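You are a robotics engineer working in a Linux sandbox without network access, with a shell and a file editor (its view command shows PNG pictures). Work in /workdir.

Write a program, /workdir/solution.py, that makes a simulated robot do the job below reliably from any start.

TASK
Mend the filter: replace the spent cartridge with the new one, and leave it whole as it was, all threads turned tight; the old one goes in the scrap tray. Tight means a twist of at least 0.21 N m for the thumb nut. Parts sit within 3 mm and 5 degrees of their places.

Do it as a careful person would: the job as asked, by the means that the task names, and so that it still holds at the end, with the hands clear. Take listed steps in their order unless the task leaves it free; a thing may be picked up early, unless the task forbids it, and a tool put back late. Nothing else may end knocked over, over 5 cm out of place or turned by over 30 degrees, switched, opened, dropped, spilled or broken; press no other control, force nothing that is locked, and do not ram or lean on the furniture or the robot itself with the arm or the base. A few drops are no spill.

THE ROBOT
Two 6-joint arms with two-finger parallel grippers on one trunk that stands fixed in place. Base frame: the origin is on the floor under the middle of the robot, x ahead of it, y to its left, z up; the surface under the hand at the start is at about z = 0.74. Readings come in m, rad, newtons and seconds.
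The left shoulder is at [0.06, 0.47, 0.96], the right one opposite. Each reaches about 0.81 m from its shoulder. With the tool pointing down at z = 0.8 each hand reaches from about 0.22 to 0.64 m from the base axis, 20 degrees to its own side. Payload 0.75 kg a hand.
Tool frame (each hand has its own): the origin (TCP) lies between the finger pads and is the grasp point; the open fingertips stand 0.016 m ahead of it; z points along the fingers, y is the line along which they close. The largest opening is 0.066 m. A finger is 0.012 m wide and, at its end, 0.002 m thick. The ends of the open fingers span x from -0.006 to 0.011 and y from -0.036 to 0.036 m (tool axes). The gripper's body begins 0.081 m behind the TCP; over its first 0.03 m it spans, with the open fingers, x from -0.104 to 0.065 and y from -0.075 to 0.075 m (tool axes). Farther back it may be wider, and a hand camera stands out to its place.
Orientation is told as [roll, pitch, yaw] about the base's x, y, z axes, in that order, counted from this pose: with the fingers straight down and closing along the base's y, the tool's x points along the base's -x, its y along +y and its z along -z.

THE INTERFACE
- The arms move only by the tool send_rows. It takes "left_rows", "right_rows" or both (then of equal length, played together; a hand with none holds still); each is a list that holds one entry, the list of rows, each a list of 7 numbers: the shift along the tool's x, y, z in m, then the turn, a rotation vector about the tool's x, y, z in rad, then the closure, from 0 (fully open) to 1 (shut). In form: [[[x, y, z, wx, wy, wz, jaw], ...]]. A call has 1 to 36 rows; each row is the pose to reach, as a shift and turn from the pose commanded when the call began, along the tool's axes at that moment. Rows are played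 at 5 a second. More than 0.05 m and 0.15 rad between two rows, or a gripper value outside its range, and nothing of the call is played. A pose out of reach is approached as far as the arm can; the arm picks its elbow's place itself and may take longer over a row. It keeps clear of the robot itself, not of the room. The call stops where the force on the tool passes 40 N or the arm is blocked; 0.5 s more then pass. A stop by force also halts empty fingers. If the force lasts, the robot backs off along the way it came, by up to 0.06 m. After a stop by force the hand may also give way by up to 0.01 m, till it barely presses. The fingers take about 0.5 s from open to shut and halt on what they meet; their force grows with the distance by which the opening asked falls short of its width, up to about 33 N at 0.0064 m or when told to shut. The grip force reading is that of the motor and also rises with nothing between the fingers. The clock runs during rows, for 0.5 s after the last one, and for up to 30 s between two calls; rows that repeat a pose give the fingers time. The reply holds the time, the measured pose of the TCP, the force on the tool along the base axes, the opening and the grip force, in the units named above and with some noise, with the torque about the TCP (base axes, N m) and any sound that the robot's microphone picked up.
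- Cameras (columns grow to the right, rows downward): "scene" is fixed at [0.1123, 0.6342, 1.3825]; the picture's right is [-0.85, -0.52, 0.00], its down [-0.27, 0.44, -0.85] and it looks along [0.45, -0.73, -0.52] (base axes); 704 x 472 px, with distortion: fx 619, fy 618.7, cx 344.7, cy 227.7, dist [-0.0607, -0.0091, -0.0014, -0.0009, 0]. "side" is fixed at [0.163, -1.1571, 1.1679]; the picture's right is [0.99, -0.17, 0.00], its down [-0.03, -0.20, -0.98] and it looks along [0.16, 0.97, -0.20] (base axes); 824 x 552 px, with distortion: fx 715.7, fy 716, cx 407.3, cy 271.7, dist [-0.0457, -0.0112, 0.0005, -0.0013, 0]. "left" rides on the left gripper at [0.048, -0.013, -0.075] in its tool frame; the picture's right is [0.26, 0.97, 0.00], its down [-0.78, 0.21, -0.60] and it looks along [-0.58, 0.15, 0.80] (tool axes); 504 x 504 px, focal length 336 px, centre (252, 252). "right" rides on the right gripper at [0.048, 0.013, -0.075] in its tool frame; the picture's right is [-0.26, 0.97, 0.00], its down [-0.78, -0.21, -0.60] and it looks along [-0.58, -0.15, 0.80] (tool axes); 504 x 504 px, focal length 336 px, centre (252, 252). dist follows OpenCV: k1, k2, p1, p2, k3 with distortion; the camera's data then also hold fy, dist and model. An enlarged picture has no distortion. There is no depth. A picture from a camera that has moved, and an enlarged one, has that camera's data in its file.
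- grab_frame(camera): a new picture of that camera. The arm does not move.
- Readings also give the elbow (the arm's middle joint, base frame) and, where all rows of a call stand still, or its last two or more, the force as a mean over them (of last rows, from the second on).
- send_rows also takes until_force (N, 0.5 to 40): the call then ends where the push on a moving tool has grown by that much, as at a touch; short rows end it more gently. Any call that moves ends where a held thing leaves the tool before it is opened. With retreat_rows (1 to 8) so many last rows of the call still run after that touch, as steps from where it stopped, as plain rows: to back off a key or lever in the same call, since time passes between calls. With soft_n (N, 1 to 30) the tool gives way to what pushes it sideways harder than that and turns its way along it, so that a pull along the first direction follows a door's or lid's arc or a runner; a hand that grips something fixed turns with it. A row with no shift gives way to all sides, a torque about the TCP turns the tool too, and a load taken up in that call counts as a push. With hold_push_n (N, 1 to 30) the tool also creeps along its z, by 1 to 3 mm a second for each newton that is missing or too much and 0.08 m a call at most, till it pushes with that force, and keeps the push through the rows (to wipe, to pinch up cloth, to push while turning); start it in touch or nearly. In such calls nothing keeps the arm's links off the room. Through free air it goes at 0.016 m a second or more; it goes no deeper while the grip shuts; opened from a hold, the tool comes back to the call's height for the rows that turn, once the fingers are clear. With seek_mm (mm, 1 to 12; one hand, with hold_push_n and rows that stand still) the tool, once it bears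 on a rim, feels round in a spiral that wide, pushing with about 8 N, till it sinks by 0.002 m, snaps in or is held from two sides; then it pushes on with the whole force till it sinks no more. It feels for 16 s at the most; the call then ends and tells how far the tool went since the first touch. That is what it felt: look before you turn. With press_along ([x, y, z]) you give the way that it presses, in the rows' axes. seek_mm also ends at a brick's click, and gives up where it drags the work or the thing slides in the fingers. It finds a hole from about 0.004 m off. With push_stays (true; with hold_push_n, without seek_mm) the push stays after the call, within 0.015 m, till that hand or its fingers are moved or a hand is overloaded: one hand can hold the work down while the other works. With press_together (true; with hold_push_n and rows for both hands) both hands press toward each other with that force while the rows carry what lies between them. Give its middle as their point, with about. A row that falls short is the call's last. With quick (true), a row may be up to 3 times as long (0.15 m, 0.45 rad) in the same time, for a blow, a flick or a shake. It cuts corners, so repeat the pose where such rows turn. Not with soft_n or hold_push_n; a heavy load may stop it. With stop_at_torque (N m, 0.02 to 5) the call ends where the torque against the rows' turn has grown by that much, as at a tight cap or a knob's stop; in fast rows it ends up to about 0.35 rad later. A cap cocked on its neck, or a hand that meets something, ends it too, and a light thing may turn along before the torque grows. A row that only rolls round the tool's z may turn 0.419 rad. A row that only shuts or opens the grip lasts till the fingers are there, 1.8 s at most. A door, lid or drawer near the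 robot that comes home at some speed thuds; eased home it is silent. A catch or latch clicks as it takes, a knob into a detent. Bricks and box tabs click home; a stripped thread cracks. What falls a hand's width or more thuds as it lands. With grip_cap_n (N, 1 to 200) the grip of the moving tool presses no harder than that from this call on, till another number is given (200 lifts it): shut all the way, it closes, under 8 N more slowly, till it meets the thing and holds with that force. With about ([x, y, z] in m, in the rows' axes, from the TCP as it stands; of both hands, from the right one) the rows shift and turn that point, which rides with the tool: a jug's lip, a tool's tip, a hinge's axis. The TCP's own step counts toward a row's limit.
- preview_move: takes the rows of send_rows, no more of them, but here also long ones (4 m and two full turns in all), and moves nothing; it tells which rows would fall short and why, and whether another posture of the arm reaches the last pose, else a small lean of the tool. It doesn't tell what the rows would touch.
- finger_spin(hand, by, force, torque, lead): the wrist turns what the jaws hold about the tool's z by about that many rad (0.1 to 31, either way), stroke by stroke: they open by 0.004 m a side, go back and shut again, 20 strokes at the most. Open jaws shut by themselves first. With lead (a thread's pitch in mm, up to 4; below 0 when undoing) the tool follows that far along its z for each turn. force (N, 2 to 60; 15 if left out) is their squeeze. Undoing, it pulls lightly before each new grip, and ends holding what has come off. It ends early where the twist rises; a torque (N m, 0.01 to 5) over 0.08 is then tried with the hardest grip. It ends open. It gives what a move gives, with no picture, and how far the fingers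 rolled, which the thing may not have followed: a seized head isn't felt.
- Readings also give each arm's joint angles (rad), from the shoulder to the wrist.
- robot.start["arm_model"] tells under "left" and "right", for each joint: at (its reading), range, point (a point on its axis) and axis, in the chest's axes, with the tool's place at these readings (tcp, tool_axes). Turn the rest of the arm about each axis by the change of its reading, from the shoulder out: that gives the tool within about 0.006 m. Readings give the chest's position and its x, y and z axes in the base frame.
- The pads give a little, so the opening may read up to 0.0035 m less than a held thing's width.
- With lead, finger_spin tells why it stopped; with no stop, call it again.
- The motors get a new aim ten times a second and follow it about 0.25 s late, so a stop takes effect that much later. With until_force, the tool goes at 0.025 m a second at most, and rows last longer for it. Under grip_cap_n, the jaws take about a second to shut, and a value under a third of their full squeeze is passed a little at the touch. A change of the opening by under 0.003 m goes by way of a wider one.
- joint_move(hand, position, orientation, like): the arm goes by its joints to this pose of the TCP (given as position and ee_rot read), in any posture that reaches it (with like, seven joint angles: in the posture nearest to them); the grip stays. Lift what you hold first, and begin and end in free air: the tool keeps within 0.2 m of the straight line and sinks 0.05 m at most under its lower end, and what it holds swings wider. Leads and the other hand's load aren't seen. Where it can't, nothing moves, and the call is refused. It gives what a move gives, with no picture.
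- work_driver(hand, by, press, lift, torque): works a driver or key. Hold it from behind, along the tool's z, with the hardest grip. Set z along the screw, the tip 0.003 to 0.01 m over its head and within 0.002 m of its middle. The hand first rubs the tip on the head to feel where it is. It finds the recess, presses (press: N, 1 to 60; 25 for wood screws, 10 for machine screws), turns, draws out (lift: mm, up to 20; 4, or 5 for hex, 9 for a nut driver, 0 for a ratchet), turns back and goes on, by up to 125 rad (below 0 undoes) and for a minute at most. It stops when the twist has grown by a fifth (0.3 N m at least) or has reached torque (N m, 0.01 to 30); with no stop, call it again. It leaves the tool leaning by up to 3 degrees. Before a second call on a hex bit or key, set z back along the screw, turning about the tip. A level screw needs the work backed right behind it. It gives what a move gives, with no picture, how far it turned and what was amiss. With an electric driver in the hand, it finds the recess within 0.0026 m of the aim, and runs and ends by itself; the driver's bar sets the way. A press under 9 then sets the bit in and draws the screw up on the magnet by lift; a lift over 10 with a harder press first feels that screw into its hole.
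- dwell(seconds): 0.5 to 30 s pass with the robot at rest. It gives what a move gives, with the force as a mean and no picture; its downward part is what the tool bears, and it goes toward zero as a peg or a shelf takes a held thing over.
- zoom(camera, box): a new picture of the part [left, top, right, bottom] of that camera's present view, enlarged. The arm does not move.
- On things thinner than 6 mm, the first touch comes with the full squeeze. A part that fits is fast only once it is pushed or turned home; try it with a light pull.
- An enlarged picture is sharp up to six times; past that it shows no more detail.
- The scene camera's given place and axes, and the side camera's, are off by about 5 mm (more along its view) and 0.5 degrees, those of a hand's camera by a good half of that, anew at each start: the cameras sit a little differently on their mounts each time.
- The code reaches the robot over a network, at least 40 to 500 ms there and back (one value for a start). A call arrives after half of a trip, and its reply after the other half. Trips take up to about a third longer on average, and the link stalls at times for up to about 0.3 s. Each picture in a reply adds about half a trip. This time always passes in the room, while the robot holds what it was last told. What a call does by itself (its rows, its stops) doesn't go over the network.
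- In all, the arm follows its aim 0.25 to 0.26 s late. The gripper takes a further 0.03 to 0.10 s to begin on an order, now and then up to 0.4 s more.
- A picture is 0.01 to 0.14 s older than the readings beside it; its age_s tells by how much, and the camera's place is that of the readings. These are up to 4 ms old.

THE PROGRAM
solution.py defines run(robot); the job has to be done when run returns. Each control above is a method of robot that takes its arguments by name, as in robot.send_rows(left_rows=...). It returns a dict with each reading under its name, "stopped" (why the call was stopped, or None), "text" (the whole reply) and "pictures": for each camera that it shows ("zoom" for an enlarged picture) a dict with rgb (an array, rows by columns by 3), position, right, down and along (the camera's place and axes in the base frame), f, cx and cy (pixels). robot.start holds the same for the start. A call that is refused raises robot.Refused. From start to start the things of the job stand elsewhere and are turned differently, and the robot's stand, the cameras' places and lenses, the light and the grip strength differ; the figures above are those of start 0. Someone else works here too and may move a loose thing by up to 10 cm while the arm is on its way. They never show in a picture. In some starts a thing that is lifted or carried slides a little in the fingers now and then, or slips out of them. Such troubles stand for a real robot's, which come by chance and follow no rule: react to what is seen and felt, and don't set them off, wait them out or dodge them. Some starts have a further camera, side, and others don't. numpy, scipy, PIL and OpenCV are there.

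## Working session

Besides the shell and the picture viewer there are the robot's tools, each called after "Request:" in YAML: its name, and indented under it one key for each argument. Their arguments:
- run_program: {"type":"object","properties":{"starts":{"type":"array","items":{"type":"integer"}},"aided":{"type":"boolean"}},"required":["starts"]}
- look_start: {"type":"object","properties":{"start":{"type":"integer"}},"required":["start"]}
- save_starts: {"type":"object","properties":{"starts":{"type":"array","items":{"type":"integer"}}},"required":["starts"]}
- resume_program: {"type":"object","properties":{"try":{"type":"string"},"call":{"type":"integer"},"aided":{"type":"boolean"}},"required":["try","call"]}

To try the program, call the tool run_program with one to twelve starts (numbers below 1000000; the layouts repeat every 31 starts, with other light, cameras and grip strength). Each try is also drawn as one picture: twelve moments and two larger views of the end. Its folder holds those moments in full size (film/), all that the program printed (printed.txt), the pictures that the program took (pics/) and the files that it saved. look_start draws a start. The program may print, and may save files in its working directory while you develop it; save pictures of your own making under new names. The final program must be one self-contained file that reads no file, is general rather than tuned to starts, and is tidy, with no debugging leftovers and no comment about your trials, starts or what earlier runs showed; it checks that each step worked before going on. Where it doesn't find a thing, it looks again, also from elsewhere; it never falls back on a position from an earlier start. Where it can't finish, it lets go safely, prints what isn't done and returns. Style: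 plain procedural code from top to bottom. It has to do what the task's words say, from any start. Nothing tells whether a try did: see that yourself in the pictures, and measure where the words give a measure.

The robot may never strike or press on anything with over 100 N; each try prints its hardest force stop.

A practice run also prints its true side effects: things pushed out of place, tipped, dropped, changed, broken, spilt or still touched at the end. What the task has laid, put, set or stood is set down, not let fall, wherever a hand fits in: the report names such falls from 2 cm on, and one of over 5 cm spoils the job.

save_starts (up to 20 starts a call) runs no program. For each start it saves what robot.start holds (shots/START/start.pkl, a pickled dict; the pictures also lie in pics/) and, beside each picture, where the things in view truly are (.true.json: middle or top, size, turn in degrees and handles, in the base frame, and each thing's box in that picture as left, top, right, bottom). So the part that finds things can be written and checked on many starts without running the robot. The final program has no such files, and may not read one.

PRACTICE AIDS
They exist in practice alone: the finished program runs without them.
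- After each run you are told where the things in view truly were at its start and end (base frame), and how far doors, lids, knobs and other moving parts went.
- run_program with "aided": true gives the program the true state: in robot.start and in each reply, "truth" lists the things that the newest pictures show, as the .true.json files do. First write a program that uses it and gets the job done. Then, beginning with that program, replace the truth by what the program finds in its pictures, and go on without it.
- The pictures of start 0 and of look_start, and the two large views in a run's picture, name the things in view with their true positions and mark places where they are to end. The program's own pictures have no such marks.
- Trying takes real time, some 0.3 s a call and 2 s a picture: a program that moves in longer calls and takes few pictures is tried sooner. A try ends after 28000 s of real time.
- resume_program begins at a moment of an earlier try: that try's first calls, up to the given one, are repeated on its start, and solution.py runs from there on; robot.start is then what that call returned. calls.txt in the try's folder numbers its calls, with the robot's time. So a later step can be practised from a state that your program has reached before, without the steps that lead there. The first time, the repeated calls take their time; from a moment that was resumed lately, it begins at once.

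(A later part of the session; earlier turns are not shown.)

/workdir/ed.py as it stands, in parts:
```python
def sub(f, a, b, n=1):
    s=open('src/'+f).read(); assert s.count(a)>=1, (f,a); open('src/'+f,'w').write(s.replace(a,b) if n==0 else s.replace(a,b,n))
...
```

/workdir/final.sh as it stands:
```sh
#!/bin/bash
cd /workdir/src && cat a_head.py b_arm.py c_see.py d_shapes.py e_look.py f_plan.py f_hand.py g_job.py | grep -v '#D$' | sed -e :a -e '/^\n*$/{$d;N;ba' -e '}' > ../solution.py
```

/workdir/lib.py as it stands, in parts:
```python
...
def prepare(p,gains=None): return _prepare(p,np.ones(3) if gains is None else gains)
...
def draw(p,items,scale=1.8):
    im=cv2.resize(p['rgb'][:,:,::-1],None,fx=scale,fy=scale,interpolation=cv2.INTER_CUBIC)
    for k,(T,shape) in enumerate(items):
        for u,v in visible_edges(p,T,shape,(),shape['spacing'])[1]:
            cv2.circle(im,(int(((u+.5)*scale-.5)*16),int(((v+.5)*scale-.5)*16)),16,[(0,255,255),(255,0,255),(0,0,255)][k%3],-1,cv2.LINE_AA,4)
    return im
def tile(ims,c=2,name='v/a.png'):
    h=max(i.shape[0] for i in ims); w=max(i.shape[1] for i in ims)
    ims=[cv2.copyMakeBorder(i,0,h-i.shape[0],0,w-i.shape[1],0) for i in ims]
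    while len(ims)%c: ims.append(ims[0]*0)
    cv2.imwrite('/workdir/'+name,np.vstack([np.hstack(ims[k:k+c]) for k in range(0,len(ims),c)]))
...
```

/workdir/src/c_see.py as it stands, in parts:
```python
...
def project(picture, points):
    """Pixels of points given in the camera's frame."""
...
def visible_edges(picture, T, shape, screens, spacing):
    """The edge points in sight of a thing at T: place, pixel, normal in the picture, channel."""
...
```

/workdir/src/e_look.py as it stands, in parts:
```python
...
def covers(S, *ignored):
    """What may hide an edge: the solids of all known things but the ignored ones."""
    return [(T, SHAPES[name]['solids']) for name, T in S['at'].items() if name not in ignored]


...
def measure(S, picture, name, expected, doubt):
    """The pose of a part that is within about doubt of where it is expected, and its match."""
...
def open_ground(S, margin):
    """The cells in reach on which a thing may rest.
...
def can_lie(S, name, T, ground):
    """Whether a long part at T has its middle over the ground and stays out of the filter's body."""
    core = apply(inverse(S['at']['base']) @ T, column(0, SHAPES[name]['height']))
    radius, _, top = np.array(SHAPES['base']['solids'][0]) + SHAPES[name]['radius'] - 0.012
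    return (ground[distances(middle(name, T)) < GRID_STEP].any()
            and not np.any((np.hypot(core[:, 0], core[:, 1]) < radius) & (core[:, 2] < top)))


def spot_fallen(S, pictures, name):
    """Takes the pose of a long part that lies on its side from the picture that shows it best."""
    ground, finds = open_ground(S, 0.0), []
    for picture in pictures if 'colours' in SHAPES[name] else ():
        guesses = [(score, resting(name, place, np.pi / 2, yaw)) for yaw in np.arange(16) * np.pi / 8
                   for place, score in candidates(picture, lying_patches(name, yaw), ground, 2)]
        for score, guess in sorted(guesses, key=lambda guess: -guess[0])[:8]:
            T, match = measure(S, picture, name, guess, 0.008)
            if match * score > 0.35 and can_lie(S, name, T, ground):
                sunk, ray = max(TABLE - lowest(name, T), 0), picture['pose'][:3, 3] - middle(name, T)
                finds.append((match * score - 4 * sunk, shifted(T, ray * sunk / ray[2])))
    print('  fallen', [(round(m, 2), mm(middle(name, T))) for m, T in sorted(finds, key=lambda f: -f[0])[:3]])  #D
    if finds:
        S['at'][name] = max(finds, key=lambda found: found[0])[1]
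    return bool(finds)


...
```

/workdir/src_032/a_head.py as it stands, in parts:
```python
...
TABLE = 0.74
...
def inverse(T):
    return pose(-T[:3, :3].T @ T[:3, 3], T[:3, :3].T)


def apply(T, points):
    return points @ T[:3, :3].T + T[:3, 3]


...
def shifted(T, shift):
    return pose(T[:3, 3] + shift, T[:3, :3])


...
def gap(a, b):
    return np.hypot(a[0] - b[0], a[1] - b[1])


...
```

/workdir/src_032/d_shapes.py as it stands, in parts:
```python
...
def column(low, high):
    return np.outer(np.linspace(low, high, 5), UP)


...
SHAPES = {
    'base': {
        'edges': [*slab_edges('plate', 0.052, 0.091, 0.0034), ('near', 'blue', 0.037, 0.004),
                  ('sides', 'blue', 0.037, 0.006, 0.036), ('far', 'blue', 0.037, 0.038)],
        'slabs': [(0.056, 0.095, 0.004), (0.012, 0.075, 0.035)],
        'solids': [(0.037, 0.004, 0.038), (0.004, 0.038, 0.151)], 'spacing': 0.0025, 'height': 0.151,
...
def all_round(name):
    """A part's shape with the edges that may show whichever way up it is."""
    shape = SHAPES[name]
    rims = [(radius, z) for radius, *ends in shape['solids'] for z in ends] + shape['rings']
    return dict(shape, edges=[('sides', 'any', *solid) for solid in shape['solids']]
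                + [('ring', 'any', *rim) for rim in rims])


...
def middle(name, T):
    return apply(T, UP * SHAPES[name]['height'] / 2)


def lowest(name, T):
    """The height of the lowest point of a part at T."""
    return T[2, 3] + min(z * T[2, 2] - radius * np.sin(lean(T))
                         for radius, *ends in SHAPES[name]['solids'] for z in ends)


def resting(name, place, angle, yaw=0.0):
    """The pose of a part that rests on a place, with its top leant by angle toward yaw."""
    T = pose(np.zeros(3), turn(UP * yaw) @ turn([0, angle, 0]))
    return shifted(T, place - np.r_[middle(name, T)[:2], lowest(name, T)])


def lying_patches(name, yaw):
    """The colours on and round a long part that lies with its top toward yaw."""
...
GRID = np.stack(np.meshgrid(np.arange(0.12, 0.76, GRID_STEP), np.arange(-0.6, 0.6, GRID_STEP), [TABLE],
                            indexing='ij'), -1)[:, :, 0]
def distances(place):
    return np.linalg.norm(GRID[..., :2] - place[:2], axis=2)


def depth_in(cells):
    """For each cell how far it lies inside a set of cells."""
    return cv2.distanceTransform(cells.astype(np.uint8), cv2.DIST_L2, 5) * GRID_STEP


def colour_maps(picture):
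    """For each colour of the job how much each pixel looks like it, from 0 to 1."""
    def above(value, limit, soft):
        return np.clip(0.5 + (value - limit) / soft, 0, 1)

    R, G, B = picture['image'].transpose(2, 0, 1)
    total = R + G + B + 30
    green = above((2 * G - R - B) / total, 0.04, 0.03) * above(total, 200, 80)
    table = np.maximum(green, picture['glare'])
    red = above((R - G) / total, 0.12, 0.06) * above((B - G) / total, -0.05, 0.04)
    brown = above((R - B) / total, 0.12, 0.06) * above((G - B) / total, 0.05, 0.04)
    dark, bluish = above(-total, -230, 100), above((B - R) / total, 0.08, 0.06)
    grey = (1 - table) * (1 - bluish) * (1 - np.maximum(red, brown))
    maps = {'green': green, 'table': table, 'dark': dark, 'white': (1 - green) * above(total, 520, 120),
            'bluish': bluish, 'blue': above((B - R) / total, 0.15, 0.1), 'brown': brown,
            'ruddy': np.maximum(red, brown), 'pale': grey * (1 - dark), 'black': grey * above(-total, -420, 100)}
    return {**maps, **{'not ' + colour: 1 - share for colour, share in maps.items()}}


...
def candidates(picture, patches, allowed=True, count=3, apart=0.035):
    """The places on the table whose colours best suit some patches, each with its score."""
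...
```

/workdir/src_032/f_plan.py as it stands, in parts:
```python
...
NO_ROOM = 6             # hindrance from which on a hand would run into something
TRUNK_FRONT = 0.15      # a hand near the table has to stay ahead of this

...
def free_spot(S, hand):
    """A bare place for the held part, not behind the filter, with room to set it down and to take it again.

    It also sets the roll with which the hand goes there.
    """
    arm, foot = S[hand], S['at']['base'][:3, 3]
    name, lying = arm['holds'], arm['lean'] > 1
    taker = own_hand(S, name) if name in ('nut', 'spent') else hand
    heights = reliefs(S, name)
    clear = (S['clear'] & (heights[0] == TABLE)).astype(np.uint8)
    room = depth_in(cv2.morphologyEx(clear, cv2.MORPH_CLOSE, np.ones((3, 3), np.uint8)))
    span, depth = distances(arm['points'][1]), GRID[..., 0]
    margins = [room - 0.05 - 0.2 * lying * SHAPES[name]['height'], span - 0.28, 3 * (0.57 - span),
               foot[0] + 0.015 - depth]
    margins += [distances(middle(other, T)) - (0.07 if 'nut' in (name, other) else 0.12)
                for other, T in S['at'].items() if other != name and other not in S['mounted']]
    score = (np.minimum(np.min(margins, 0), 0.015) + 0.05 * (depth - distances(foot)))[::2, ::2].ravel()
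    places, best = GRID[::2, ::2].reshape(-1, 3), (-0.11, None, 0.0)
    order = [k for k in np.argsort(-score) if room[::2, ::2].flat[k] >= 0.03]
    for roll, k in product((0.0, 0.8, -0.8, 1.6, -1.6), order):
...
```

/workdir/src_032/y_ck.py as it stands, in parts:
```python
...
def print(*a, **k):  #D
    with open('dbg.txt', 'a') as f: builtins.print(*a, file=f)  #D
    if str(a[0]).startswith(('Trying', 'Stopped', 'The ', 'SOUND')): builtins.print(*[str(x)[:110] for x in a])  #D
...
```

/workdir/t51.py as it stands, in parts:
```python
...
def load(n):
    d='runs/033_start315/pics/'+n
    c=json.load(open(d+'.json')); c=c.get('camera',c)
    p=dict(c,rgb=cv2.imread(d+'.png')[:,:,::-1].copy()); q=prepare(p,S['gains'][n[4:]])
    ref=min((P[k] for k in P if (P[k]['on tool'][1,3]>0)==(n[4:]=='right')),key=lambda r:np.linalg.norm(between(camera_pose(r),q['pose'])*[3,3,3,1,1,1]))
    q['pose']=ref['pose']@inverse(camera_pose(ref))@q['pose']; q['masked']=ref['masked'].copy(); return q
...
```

View /workdir/v/a.png

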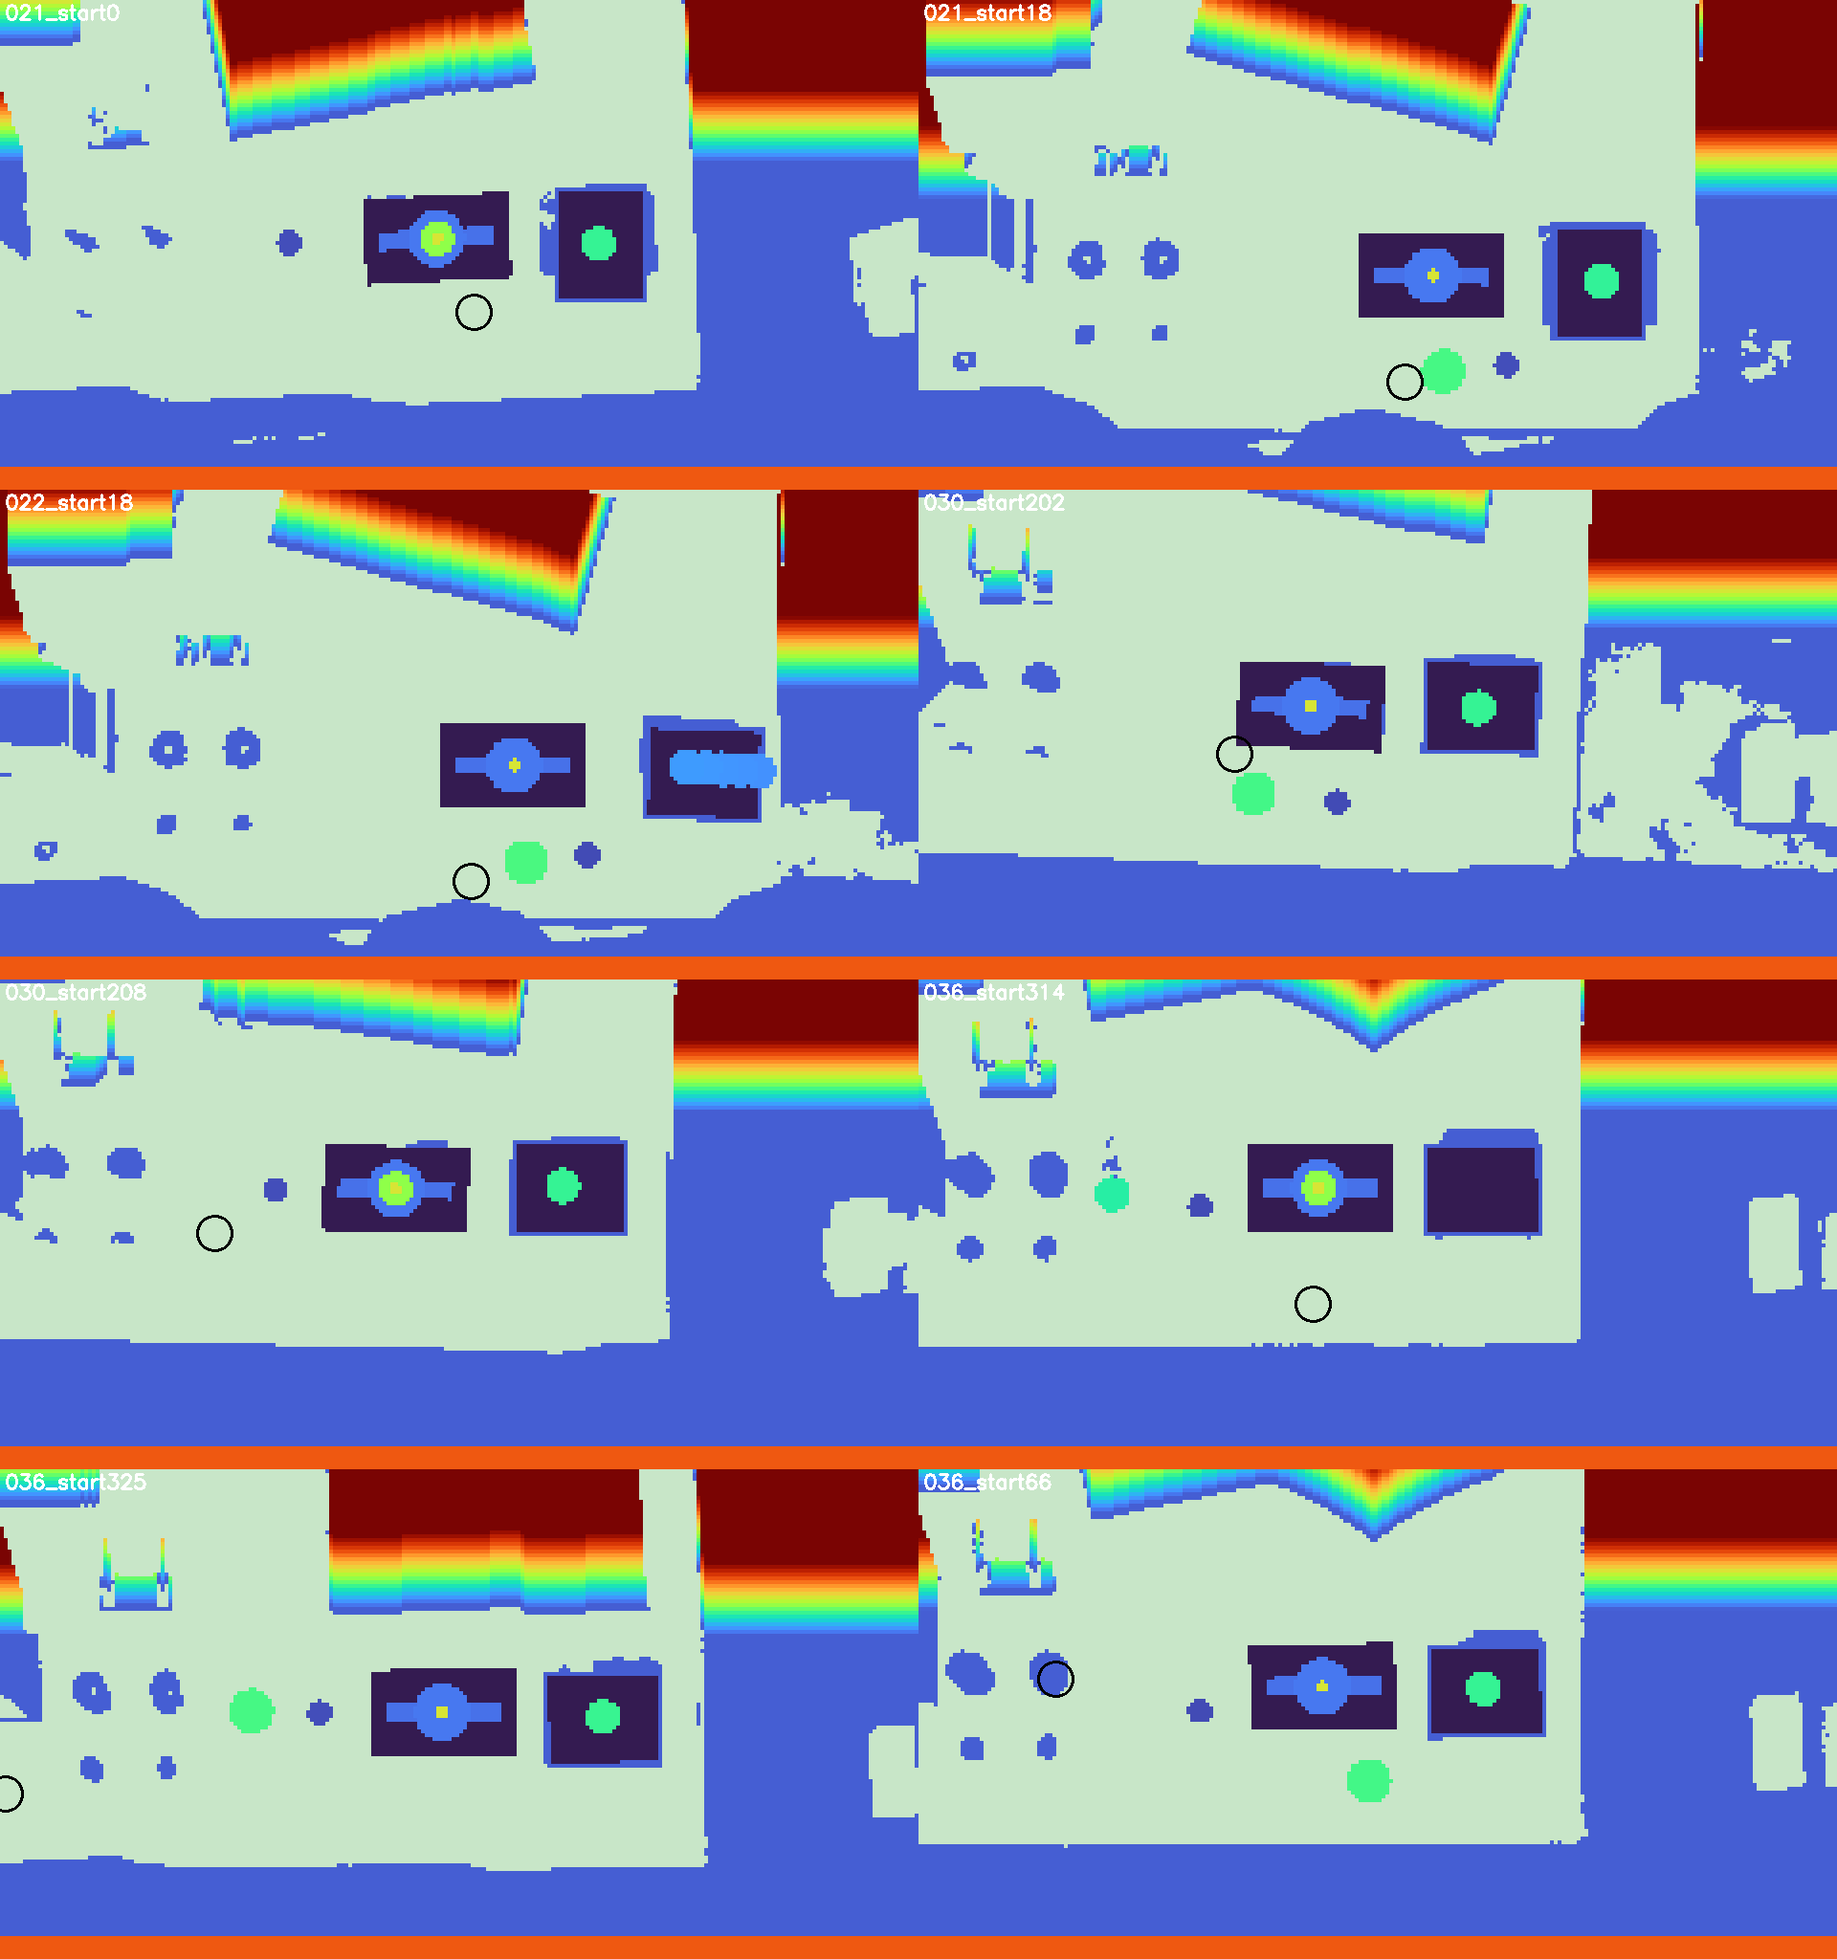

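```bash
cd /workdir; grep -c "force on the tool passed\|blocked" runs/*/printed.txt | grep -v ":0"; grep -h "^spot" runs/03*/dbg.txt runs/029*/dbg.txt runs/02[12]*/dbg.txt| awk '{gsub(/[\[\],]/,""); if ($4>380 || $4<-380) print}' | cut -c1-150
```

```text
runs/012_start1/printed.txt:2
runs/012_start4/printed.txt:1
runs/015_start16/printed.txt:3
runs/015_start19/printed.txt:1
runs/015_start23/printed.txt:1
runs/021_start8/printed.txt:1
runs/022_start10/printed.txt:2
runs/033_start315/printed.txt:1
runs/036_start325/printed.txt:6
spot new -89.8 560.8 0.0 margins 15.1 30.2 779.5 104.8 447.9 654.7 204.5 340.0 655.2 merit 0.004 roll 0.0 trouble 0.00
```

```bash
cd /workdir; export OPENBLAS_NUM_THREADS=1; cat > t64.py <<'E'
from lib import *
import lib,builtins
lib.print=lambda *a,**k: None
cases=pickle.load(open('cases2.pkl','rb')); ims=[]
want=[('021_start18',66),('022_start18',68),('021_start0',86),('036_start66',51)]
for c in cases:
    if (c['run'],c['n']) not in want: continue
    S=c['S']; name=c['name']; ground=open_ground(S,0.0)
    ground=cv2.morphologyEx(ground.astype(np.uint8),cv2.MORPH_CLOSE,cv2.getStructuringElement(cv2.MORPH_ELLIPSE,(17,17)))>0
    builtins.print(c['run'],c['centre'],'base',S['at']['base'][:3,3],'ground',ground[distances(c['centre'])<0.005],len(c['pics']))
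    best=None
    for k,p0 in enumerate(c['pics']):
        p=prepare(p0,S['gains']['right' if p0['on tool'][1,3]>0 else 'left']); p['pose']=p0['pose']; p['masked']=p0['masked']
        guesses=[(score,resting(name,place,np.pi/2,yaw)) for yaw in np.arange(16)*np.pi/8 for place,score in candidates(p,lying_patches(name,yaw),ground,2)]
        items=[]
        for r,(score,guess) in enumerate(sorted(guesses,key=lambda g:-g[0])):
            if gap(middle(name,guess),c['centre'])<0.05:
                T,match=measure(S,p,name,guess,0.008)
                T2,m2=(None,0) if T is None else measure(S,p,name,T,0.008)
                builtins.print('  pic',k,'rank',r,'score %.2f match %.2f'%(score,match),T is not None and (middle(name,T),can_lie(S,name,T,ground)),T2 is not None and (middle(name,T2),round(m2,2)))
                items.append((guess if T is None else T,all_round(name)))
        seen=apply(inverse(p['pose']),c['centre']); uv=project(p,seen)
        if (uv>0).all() and (uv<504).all(): ims.append(draw(p,items[:1],0.9))
tile(ims[:12],4)
E
python3 t64.py
```

```text
021_start0 [ 0.352 -0.019  0.771] base [0.446 0.027 0.74 ] ground [ True  True  True] 6
  pic 0 rank 0 score 0.96 match 0.00 False False
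  pic 0 rank 2 score 0.85 match 0.55 (array([ 0.378, -0.008,  0.768]), False) (array([ 0.378, -0.007,  0.77 ]), np.float64(0.55))
  pic 0 rank 4 score 0.84 match 0.49 (array([ 0.376, -0.005,  0.773]), False) (array([ 0.376, -0.005,  0.773]), np.float64(0.48))
  pic 0 rank 15 score 0.76 match 0.52 (array([ 0.384, -0.006,  0.768]), False) (array([ 0.377, -0.006,  0.772]), np.float64(0.52))
  pic 0 rank 17 score 0.73 match 0.00 False False
  pic 0 rank 19 score 0.73 match 0.37 (array([0.306, 0.014, 0.766]), True) (array([0.306, 0.012, 0.768]), np.float64(0.37))
  pic 0 rank 20 score 0.71 match 0.00 False False
  pic 0 rank 21 score 0.71 match 0.00 False False
  pic 0 rank 23 score 0.70 match 0.00 False False
  pic 0 rank 24 score 0.69 match 0.00 False False
  pic 0 rank 25 score 0.69 match 0.00 False False
  pic 0 rank 26 score 0.69 match 0.00 False False
  pic 0 rank 27 score 0.68 match 0.00 False False
  pic 0 rank 31 score 0.65 match 0.00 False False
  pic 3 rank 0 score 1.00 match 0.55 (array([ 0.358, -0.002,  0.767]), False) (array([ 0.358, -0.002,  0.767]), np.float64(0.55))
  pic 3 rank 1 score 0.93 match 0.55 (array([ 0.358, -0.002,  0.767]), False) (array([ 0.358, -0.002,  0.767]), np.float64(0.55))
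  pic 3 rank 2 score 0.87 match 0.37 (array([0.376, 0.004, 0.775]), False) False
  pic 3 rank 3 score 0.85 match 0.53 (array([ 0.358, -0.003,  0.769]), False) (array([ 0.358, -0.003,  0.768]), np.float64(0.53))
  pic 3 rank 4 score 0.82 match 0.48 (array([ 0.357, -0.005,  0.772]), False) (array([ 0.358, -0.003,  0.769]), np.float64(0.52))
  pic 3 rank 5 score 0.81 match 0.53 (array([ 0.357, -0.003,  0.769]), False) (array([ 0.358, -0.003,  0.769]), np.float64(0.54))
  pic 3 rank 6 score 0.81 match 0.53 (array([ 0.358, -0.003,  0.768]), False) (array([ 0.358, -0.003,  0.768]), np.float64(0.53))
  pic 3 rank 9 score 0.78 match 0.00 False False
  pic 3 rank 10 score 0.78 match 0.00 False False
  pic 3 rank 11 score 0.77 match 0.00 False False
  pic 3 rank 12 score 0.77 match 0.00 False False
  pic 3 rank 17 score 0.74 match 0.00 False False
  pic 3 rank 18 score 0.74 match 0.00 False False
  pic 3 rank 20 score 0.73 match 0.00 False False
  pic 3 rank 21 score 0.72 match 0.00 False False
  pic 3 rank 22 score 0.72 match 0.00 False False
  pic 3 rank 23 score 0.72 match 0.00 False False
  pic 3 rank 25 score 0.71 match 0.00 False False
  pic 3 rank 28 score 0.66 match 0.00 False False
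  pic 3 rank 30 score 0.65 match 0.00 False False
021_start18 [ 0.26  -0.035  0.763] base [ 0.397 -0.074  0.74 ] ground [ True  True  True] 6
  pic 0 rank 10 score 0.95 match 0.51 (array([ 0.277, -0.022,  0.751]), True) (array([ 0.284, -0.019,  0.749]), np.float64(0.5))
  pic 0 rank 24 score 0.88 match 0.45 (array([ 0.29 , -0.034,  0.758]), True) (array([ 0.289, -0.036,  0.76 ]), np.float64(0.44))
  pic 3 rank 18 score 0.90 match 0.65 (array([ 0.276, -0.036,  0.754]), True) (array([ 0.277, -0.037,  0.752]), np.float64(0.66))
  pic 3 rank 23 score 0.88 match 0.70 (array([ 0.276, -0.036,  0.754]), True) (array([ 0.277, -0.037,  0.752]), np.float64(0.66))
  pic 3 rank 26 score 0.88 match 0.64 (array([ 0.276, -0.035,  0.754]), True) (array([ 0.277, -0.037,  0.752]), np.float64(0.66))
  pic 3 rank 28 score 0.87 match 0.61 (array([ 0.277, -0.034,  0.755]), True) (array([ 0.278, -0.037,  0.752]), np.float64(0.62))
  pic 3 rank 29 score 0.87 match 0.52 (array([ 0.271, -0.038,  0.753]), True) (array([ 0.279, -0.037,  0.752]), np.float64(0.62))
022_start18 [ 0.248 -0.015  0.763] base [ 0.398 -0.074  0.74 ] ground [ True  True] 6
  pic 0 rank 9 score 0.96 match 0.00 False False
  pic 0 rank 10 score 0.96 match 0.00 False False
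  pic 0 rank 15 score 0.93 match 0.62 (array([ 0.266, -0.01 ,  0.763]), True) (array([ 0.267, -0.01 ,  0.763]), np.float64(0.62))
  pic 0 rank 27 score 0.87 match 0.37 (array([ 0.296, -0.009,  0.749]), True) (array([ 0.297, -0.008,  0.747]), np.float64(0.38))
  pic 3 rank 12 score 0.91 match 0.62 (array([ 0.264, -0.015,  0.755]), True) (array([ 0.265, -0.017,  0.753]), np.float64(0.62))
  pic 3 rank 13 score 0.91 match 0.64 (array([ 0.264, -0.015,  0.755]), True) (array([ 0.265, -0.017,  0.753]), np.float64(0.62))
  pic 3 rank 22 score 0.88 match 0.63 (array([ 0.265, -0.017,  0.753]), True) (array([ 0.265, -0.018,  0.752]), np.float64(0.63))
036_start66 [0.486 0.42  0.785] base [0.474 0.07  0.74 ] ground [ True  True] 6
  pic 1 rank 28 score 0.79 match 0.72 (array([0.484, 0.432, 0.767]), True) (array([0.484, 0.432, 0.767]), np.float64(0.72))
  pic 1 rank 29 score 0.78 match 0.00 False False
  pic 2 rank 0 score 1.00 match 0.55 (array([0.481, 0.42 , 0.765]), True) (array([0.481, 0.42 , 0.765]), np.float64(0.55))
  pic 2 rank 1 score 1.00 match 0.55 (array([0.481, 0.419, 0.765]), True) (array([0.472, 0.422, 0.785]), np.float64(0.59))
  pic 2 rank 2 score 0.97 match 0.55 (array([0.481, 0.42 , 0.766]), True) (array([0.472, 0.422, 0.785]), np.float64(0.59))
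  pic 2 rank 3 score 0.96 match 0.55 (array([0.481, 0.42 , 0.765]), True) (array([0.472, 0.422, 0.785]), np.float64(0.59))
  pic 2 rank 5 score 0.90 match 0.00 False False
  pic 2 rank 6 score 0.90 match 0.00 False False
  pic 2 rank 7 score 0.89 match 0.00 False False
  pic 2 rank 10 score 0.87 match 0.00 False False
  pic 2 rank 12 score 0.87 match 0.55 (array([0.481, 0.419, 0.765]), True) (array([0.481, 0.42 , 0.765]), np.float64(0.55))
  pic 2 rank 13 score 0.85 match 0.55 (array([0.481, 0.42 , 0.765]), True) (array([0.472, 0.422, 0.785]), np.float64(0.59))
  pic 2 rank 14 score 0.85 match 0.00 False False
  pic 2 rank 21 score 0.82 match 0.00 False False
  pic 2 rank 25 score 0.79 match 0.00 False False
  pic 2 rank 27 score 0.79 match 0.00 False False
  pic 2 rank 28 score 0.79 match 0.00 False False
  pic 2 rank 31 score 0.75 match 0.00 False False
  pic 3 rank 27 score 0.82 match 0.80 (array([0.48 , 0.434, 0.773]), True) (array([0.479, 0.432, 0.774]), np.float64(0.8))
```

View /workdir/v/a.png

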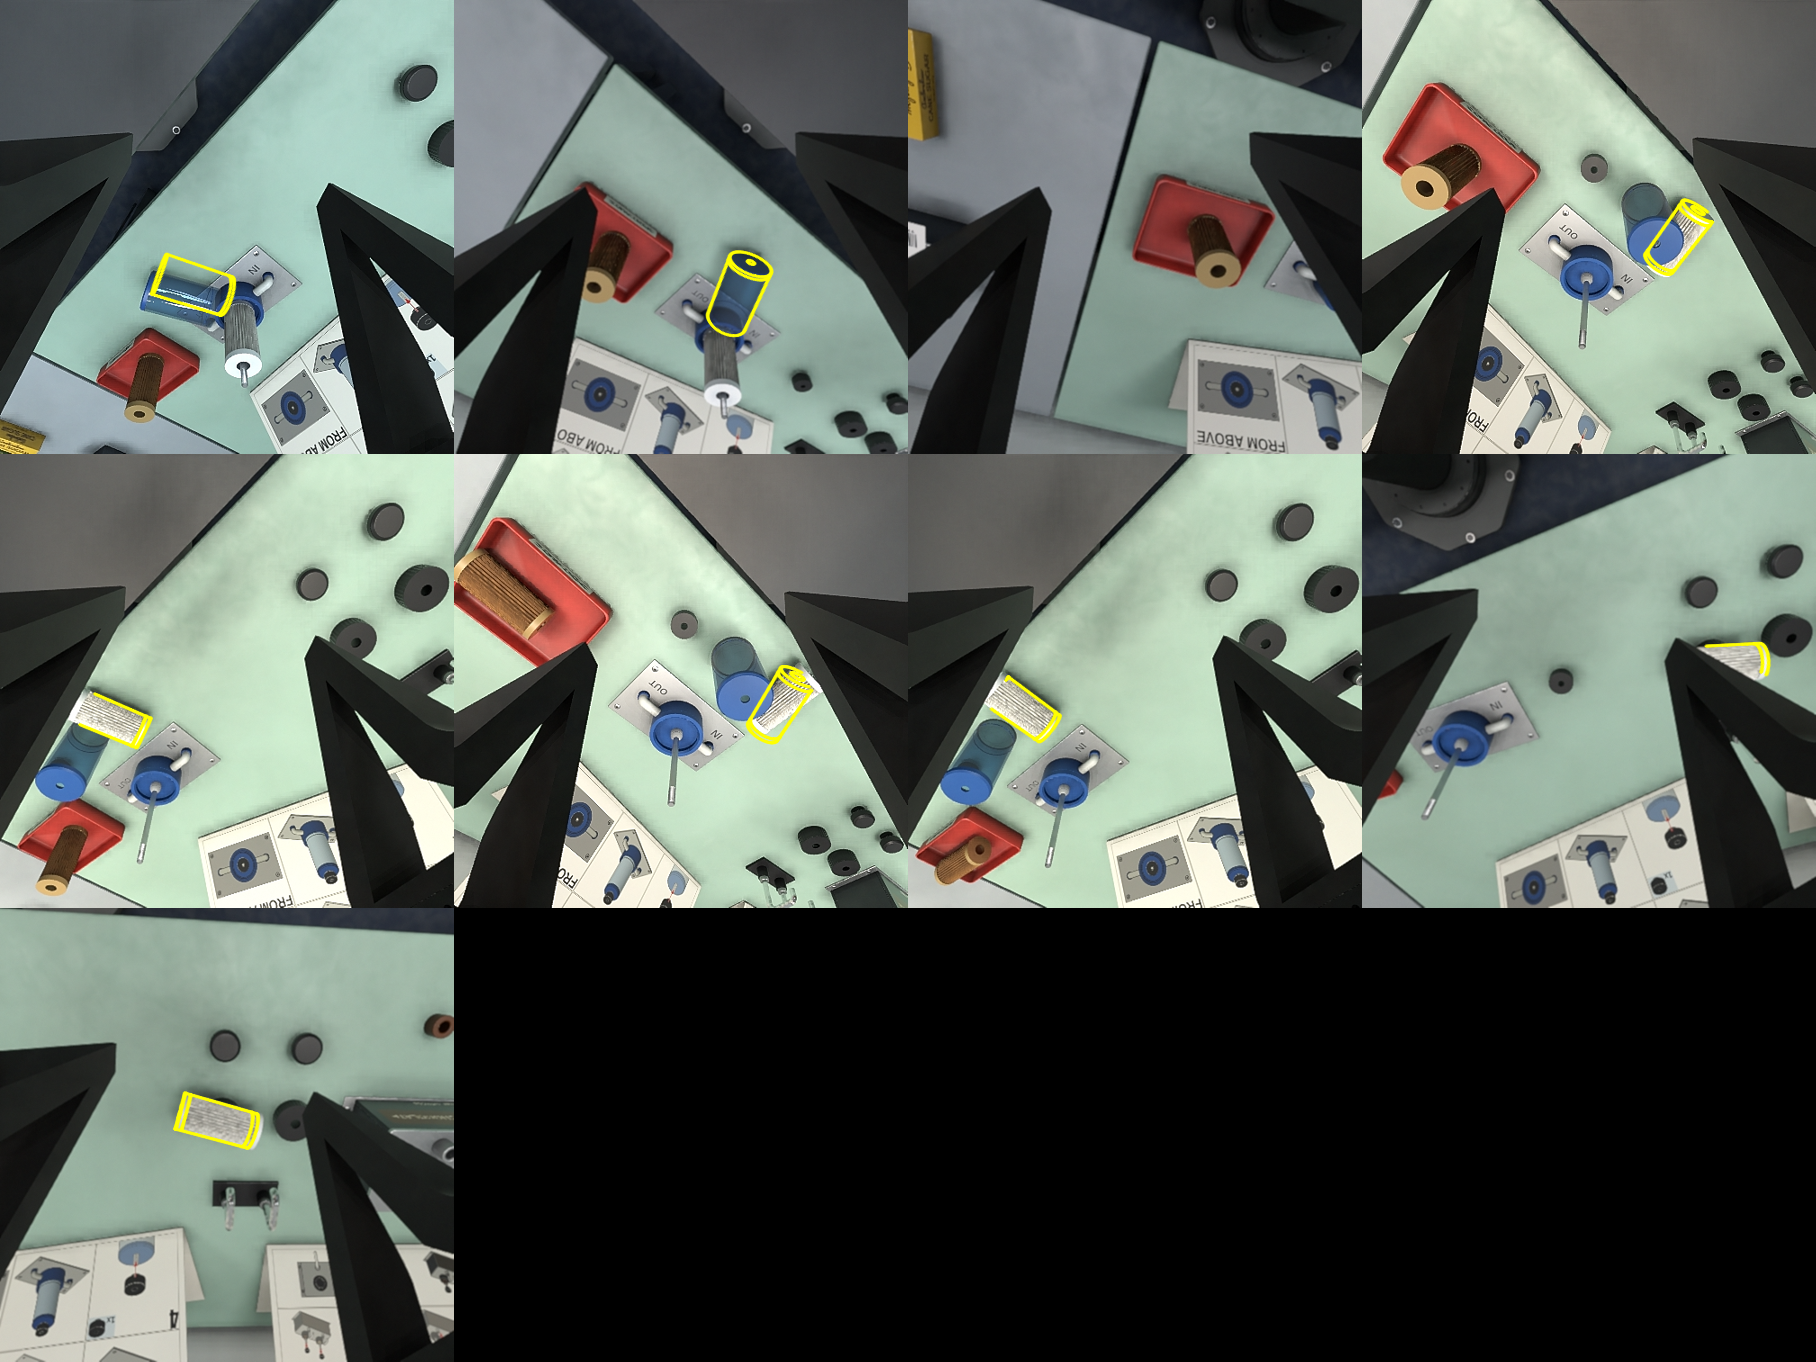

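```bash
cd /workdir; export OPENBLAS_NUM_THREADS=1; cp -r src src_036; cat > e1.py <<'E'
from ed import *
sub('e_look.py','''    core = apply(inverse(S['at']['base']) @ T, column(0, SHAPES[name]['height']))
    radius, _, top = np.array(SHAPES['base']['solids'][0]) + SHAPES[name]['radius'] - 0.012
''','''    girth = SHAPES[name]['radius']
    core = apply(inverse(S['at']['base']) @ T, column(girth, SHAPES[name]['height'] - girth))
    radius, _, top = np.array(SHAPES['base']['solids'][0]) + girth - 0.012
''')
sub('e_look.py','''def spot_fallen(S, pictures, name):
    """Takes the pose of a long part that lies on its side from the picture that shows it best."""
    ground, finds = open_ground(S, 0.0), []
    for picture in pictures if 'colours' in SHAPES[name] else ():
        guesses = [(score, resting(name, place, np.pi / 2, yaw)) for yaw in np.arange(16) * np.pi / 8
                   for place, score in candidates(picture, lying_patches(name, yaw), ground, 2)]
        for score, guess in sorted(guesses, key=lambda guess: -guess[0])[:8]:
            T, match = measure(S, picture, name, guess, 0.008)
''','''def lying_guesses(picture, name, ground):
    """The poses of a long part on its side that best suit the colours, a few for each place, with their scores."""
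    guesses = [(score, place, yaw) for yaw in np.arange(16) * np.pi / 8
               for place, score in candidates(picture, lying_patches(name, yaw), ground)]
    kept = []
    for score, place, yaw in sorted(guesses, key=lambda guess: -guess[0]):
        if sum(gap(place, middle(name, T)) < 0.06 for _, T in kept) < 4:
            kept.append((score, resting(name, place, np.pi / 2, yaw)))
    return kept[:12]


def spot_fallen(S, pictures, name):
    """Takes the pose of a long part that lies on its side, also on small things, from the best picture of it."""
    ground, finds = closed(open_ground(S, 0.0), 17), []
    for picture in pictures if 'colours' in SHAPES[name] else ():
        for score, guess in lying_guesses(picture, name, ground):
            T, match = measure(S, picture, name, guess, 0.008)
''')
sub('d_shapes.py','''def colour_maps(picture):''','''def closed(cells, size):
    """A set of cells with its holes filled that are narrower than size cells."""
    disc = cv2.getStructuringElement(cv2.MORPH_ELLIPSE, (size, size))
    return cv2.morphologyEx(cells.astype(np.uint8), cv2.MORPH_CLOSE, disc) > 0


def colour_maps(picture):''')
sub('f_plan.py','''    clear = (S['clear'] & (heights[0] == TABLE)).astype(np.uint8)
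    room = depth_in(cv2.morphologyEx(clear, cv2.MORPH_CLOSE, np.ones((3, 3), np.uint8)))
''','''    room = depth_in(closed(S['clear'] & (heights[0] == TABLE), 3) & (np.abs(GRID[..., 1]) < ASIDE))
''')
sub('f_plan.py','''TRUNK_FRONT = 0.15 ''','''ASIDE = 0.55            # no part is put farther to the side, where the hand would hang over unknown ground
TRUNK_FRONT = 0.15 ''')
E
python3 e1.py; cat > t62.py <<'E'
from lib import *
import lib,builtins
cases=pickle.load(open('cases2.pkl','rb')); part=int(sys.argv[1])
lib.print=lambda *a,**k: None
def fallen(S,pictures,name):
    ground,finds=closed(open_ground(S,0.0),17),[]
    for picture in pictures:
        for score,guess in lying_guesses(picture,name,ground):
            T,match=measure(S,picture,name,guess,0.008)
            if match*score>0.3 and can_lie(S,name,T,ground):
                sunk,ray=max(TABLE-lowest(name,T),0),picture['pose'][:3,3]-middle(name,T)
                n=len(visible_edges(picture,T,all_round(name),covers(S,name),SHAPES[name]['spacing'])[0])
                finds.append((match*score-4*sunk,shifted(T,ray*sunk/ray[2]),match,score,n,np.linalg.norm(ray),sunk))
    return finds
seen=set(); todo=[]
for c in cases:
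    key=(c['run'],tuple(c['centre']))
    if key in seen or c['tilt']<30 : continue
    seen.add(key); todo.append(c)
out=[]
for c in todo[part::2]:
    S=c['S']; P=[]; t0=time.process_time()
    for p0 in c['pics']:
        p=prepare(p0,S['gains']['right' if p0['on tool'][1,3]>0 else 'left']); p['pose']=p0['pose']; p['masked']=p0['masked']; P.append(p)
    f=fallen(S,P,c['name'])
    err=lambda T:np.linalg.norm(middle(c['name'],T)[:2]-c['centre'][:2])
    good=[x for x in f if err(x[1])<0.05 and c['centre'][2]>0.7]; bad=[x for x in f if not(err(x[1])<0.05 and c['centre'][2]>0.7)]
    out.append((c['run'],c['n'],c['name'],c['centre'],good,bad))
    g=max(good,key=lambda x:x[0],default=None); b=max(bad,key=lambda x:x[0],default=None)
    builtins.print(c['run'],c['n'],c['name'],'z%.3f'%c['centre'][2],'| good',g and '%.2f (m %.2f s %.2f n %d)'%(g[0],g[2],g[3],g[4]),'| bad',b and '%.2f (m %.2f s %.2f n %d) %s'%(b[0],b[2],b[3],b[4],np.round(middle(c['name'],b[1]),2)),'%.0fs'%(time.process_time()-t0),flush=True)
pickle.dump(out,open('o62_%d.pkl'%part,'wb'))
E
(python3 t62.py 0 > o62a.txt 2>&1 &); timeout 570 python3 t62.py 1 > o62b.txt 2>&1; sleep 20; sort o62a.txt o62b.txt
```

```text
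021_start0 86 bell z0.771 | good 0.53 (m 0.55 s 1.00 n 295) | bad None 6s
021_start10 135 bell z0.769 | good 0.45 (m 0.51 s 0.92 n 297) | bad None 6s
021_start10 41 spent z0.766 | good 0.58 (m 0.60 s 0.96 n 258) | bad None 7s
021_start10 57 spent z0.763 | good 0.65 (m 0.65 s 1.00 n 265) | bad None 6s
021_start10 85 new z0.763 | good 0.58 (m 0.58 s 1.00 n 397) | bad 0.30 (m 0.66 s 0.54 n 186) [ 0.33 -0.17  0.78] 10s
021_start13 66 new z0.763 | good 0.54 (m 0.60 s 0.93 n 389) | bad 0.42 (m 0.52 s 0.80 n 324) [ 0.26 -0.19  0.77] 10s
021_start18 66 new z0.763 | good 0.43 (m 0.51 s 0.95 n 285) | bad 0.36 (m 0.41 s 0.88 n 316) [0.66 0.16 0.77] 10s
021_start19 41 spent z0.767 | good 0.65 (m 0.65 s 1.00 n 279) | bad None 7s
021_start19 69 new z0.763 | good 0.61 (m 0.62 s 0.99 n 397) | bad 0.35 (m 0.43 s 0.80 n 312) [ 0.36 -0.39  0.77] 10s
021_start22 41 spent z0.782 | good 0.52 (m 0.56 s 1.00 n 397) | bad 0.27 (m 0.36 s 0.95 n 376) [ 0.45 -0.25  0.78] 6s
021_start22 69 new z0.069 | good None | bad 0.40 (m 0.49 s 0.81 n 153) [ 0.7  -0.26  0.77] 10s
021_start23 105 bell z0.769 | good 0.43 (m 0.52 s 0.83 n 281) | bad None 6s
021_start23 141 bell z0.769 | good 0.49 (m 0.51 s 1.00 n 295) | bad None 6s
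021_start23 168 bell z0.769 | good 0.41 (m 0.50 s 0.81 n 279) | bad None 6s
021_start23 66 new z0.763 | good 0.62 (m 0.63 s 0.99 n 397) | bad 0.48 (m 0.55 s 0.88 n 400) [0.65 0.17 0.77] 10s
021_start3 66 new z0.763 | good 0.50 (m 0.59 s 0.86 n 400) | bad 0.41 (m 0.50 s 0.81 n 400) [0.7  0.47 0.77] 10s
021_start5 41 spent z0.767 | good 0.65 (m 0.65 s 1.00 n 365) | bad 0.40 (m 0.56 s 0.81 n 328) [ 0.38 -0.41  0.78] 8s
021_start5 69 new z0.763 | good 0.51 (m 0.53 s 0.96 n 400) | bad 0.43 (m 0.50 s 0.92 n 400) [0.46 0.32 0.76] 10s
021_start7 41 spent z0.767 | good 0.55 (m 0.55 s 1.00 n 397) | bad None 7s
021_start7 69 new z0.023 | good None | bad 0.37 (m 0.46 s 0.82 n 175) [0.4  0.14 0.77] 9s
021_start8 112 bell z0.769 | good 0.60 (m 0.61 s 1.00 n 295) | bad None 6s
021_start8 41 spent z0.767 | good 0.57 (m 0.60 s 0.96 n 375) | bad 0.24 (m 0.38 s 0.90 n 316) [ 0.4  -0.09  0.79] 6s
021_start8 64 spent z0.767 | good 0.56 (m 0.56 s 1.00 n 397) | bad 0.33 (m 0.47 s 0.72 n 397) [ 0.43 -0.23  0.77] 6s
021_start9 41 spent z0.767 | good 0.48 (m 0.49 s 1.00 n 397) | bad None 7s
021_start9 57 spent z0.767 | good 0.57 (m 0.58 s 0.98 n 350) | bad None 6s
022_start0 122 bell z0.769 | good 0.56 (m 0.60 s 0.93 n 235) | bad None 6s
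022_start0 41 spent z0.782 | good 0.56 (m 0.61 s 0.94 n 381) | bad 0.31 (m 0.36 s 0.95 n 385) [ 0.45 -0.18  0.78] 6s
022_start0 69 new z0.763 | good 0.58 (m 0.58 s 1.00 n 397) | bad 0.40 (m 0.50 s 0.82 n 316) [0.69 0.5  0.77] 10s
022_start10 41 spent z0.763 | good 0.62 (m 0.62 s 1.00 n 397) | bad None 7s
022_start10 69 new z0.023 | good None | bad 0.36 (m 0.38 s 0.93 n 394) [ 0.62 -0.16  0.77] 10s
022_start13 55 new z0.763 | good 0.61 (m 0.64 s 0.98 n 368) | bad 0.41 (m 0.47 s 0.87 n 235) [0.69 0.22 0.78] 10s
022_start18 124 bell z0.792 | good None | bad None 6s
022_start18 51 spent z0.767 | good 0.52 (m 0.57 s 0.91 n 318) | bad None 8s
022_start18 68 new z0.763 | good 0.57 (m 0.62 s 0.93 n 146) | bad 0.46 (m 0.52 s 0.89 n 400) [0.67 0.21 0.77] 10s
022_start19 51 spent z0.763 | good 0.66 (m 0.66 s 1.00 n 258) | bad None 6s
022_start19 67 spent z0.763 | good 0.66 (m 0.67 s 1.00 n 255) | bad 0.29 (m 0.48 s 0.69 n 44) [ 0.28 -0.24  0.77] 6s
022_start19 94 new z0.763 | good 0.51 (m 0.57 s 0.97 n 302) | bad 0.40 (m 0.41 s 0.96 n 312) [0.4  0.45 0.78] 10s
022_start22 41 spent z0.763 | good None | bad None 4s
022_start23 55 new z0.763 | good 0.62 (m 0.63 s 0.99 n 397) | bad 0.49 (m 0.54 s 0.91 n 400) [0.64 0.19 0.78] 10s
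022_start23 71 new z0.763 | good 0.58 (m 0.60 s 0.98 n 400) | bad 0.49 (m 0.54 s 0.91 n 400) [0.64 0.19 0.78] 10s
022_start3 124 bell z0.769 | good 0.62 (m 0.66 s 0.95 n 271) | bad None 7s
022_start3 41 spent z0.767 | good 0.51 (m 0.53 s 0.96 n 400) | bad None 6s
022_start3 58 new z0.765 | good 0.59 (m 0.62 s 0.98 n 400) | bad 0.41 (m 0.60 s 0.88 n 162) [ 0.44 -0.22  0.78] 10s
022_start3 85 new z0.763 | good 0.59 (m 0.60 s 1.00 n 398) | bad 0.43 (m 0.48 s 0.91 n 400) [0.62 0.22 0.77] 10s
022_start5 41 spent z0.765 | good 0.58 (m 0.60 s 1.00 n 397) | bad 0.43 (m 0.46 s 0.93 n 397) [ 0.35 -0.44  0.79] 8s
022_start5 69 new z0.763 | good 0.55 (m 0.57 s 0.99 n 365) | bad 0.42 (m 0.46 s 0.93 n 316) [ 0.28 -0.24  0.77] 9s
022_start7 41 spent z0.767 | good 0.51 (m 0.51 s 0.99 n 397) | bad 0.36 (m 0.51 s 0.74 n 196) [ 0.41 -0.07  0.77] 6s
022_start7 58 new z0.763 | good 0.56 (m 0.56 s 1.00 n 400) | bad 0.34 (m 0.46 s 0.73 n 397) [ 0.43 -0.21  0.78] 9s
022_start8 41 spent z0.767 | good 0.54 (m 0.58 s 0.99 n 397) | bad None 7s
022_start8 79 bell z0.769 | good 0.50 (m 0.63 s 0.78 n 235) | bad None 6s
022_start9 41 spent z0.767 | good 0.44 (m 0.45 s 0.97 n 397) | bad None 7s
022_start9 58 new z0.763 | good 0.58 (m 0.59 s 0.98 n 397) | bad 0.37 (m 0.48 s 0.81 n 202) [0.47 0.54 0.78] 11s
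029_start212 98 bell z0.029 | good None | bad None 6s
030_start202 62 new z0.763 | good 0.44 (m 0.50 s 0.89 n 79) | bad 0.34 (m 0.47 s 0.73 n 397) [ 0.42 -0.22  0.77] 10s
030_start208 30 bell z0.769 | good 0.45 (m 0.58 s 0.82 n 297) | bad None 8s
030_start208 80 bell z0.769 | good 0.57 (m 0.65 s 0.89 n 279) | bad None 7s
030_start215 30 bell z0.893 | good None | bad None 6s
036_start314 31 bell z0.769 | good 0.62 (m 0.64 s 0.98 n 295) | bad None 6s
036_start314 48 bell z0.029 | good None | bad None 6s
036_start325 51 new z0.765 | good 0.65 (m 0.68 s 0.96 n 400) | bad 0.42 (m 0.50 s 0.84 n 400) [ 0.58 -0.2   0.77] 9s
036_start325 68 new z0.763 | good 0.56 (m 0.57 s 0.98 n 397) | bad 0.39 (m 0.48 s 0.81 n 316) [0.71 0.51 0.78] 9s
036_start66 51 new z0.785 | good 0.56 (m 0.72 s 0.79 n 112) | bad 0.37 (m 0.42 s 0.88 n 366) [0.71 0.28 0.77] 9s
```

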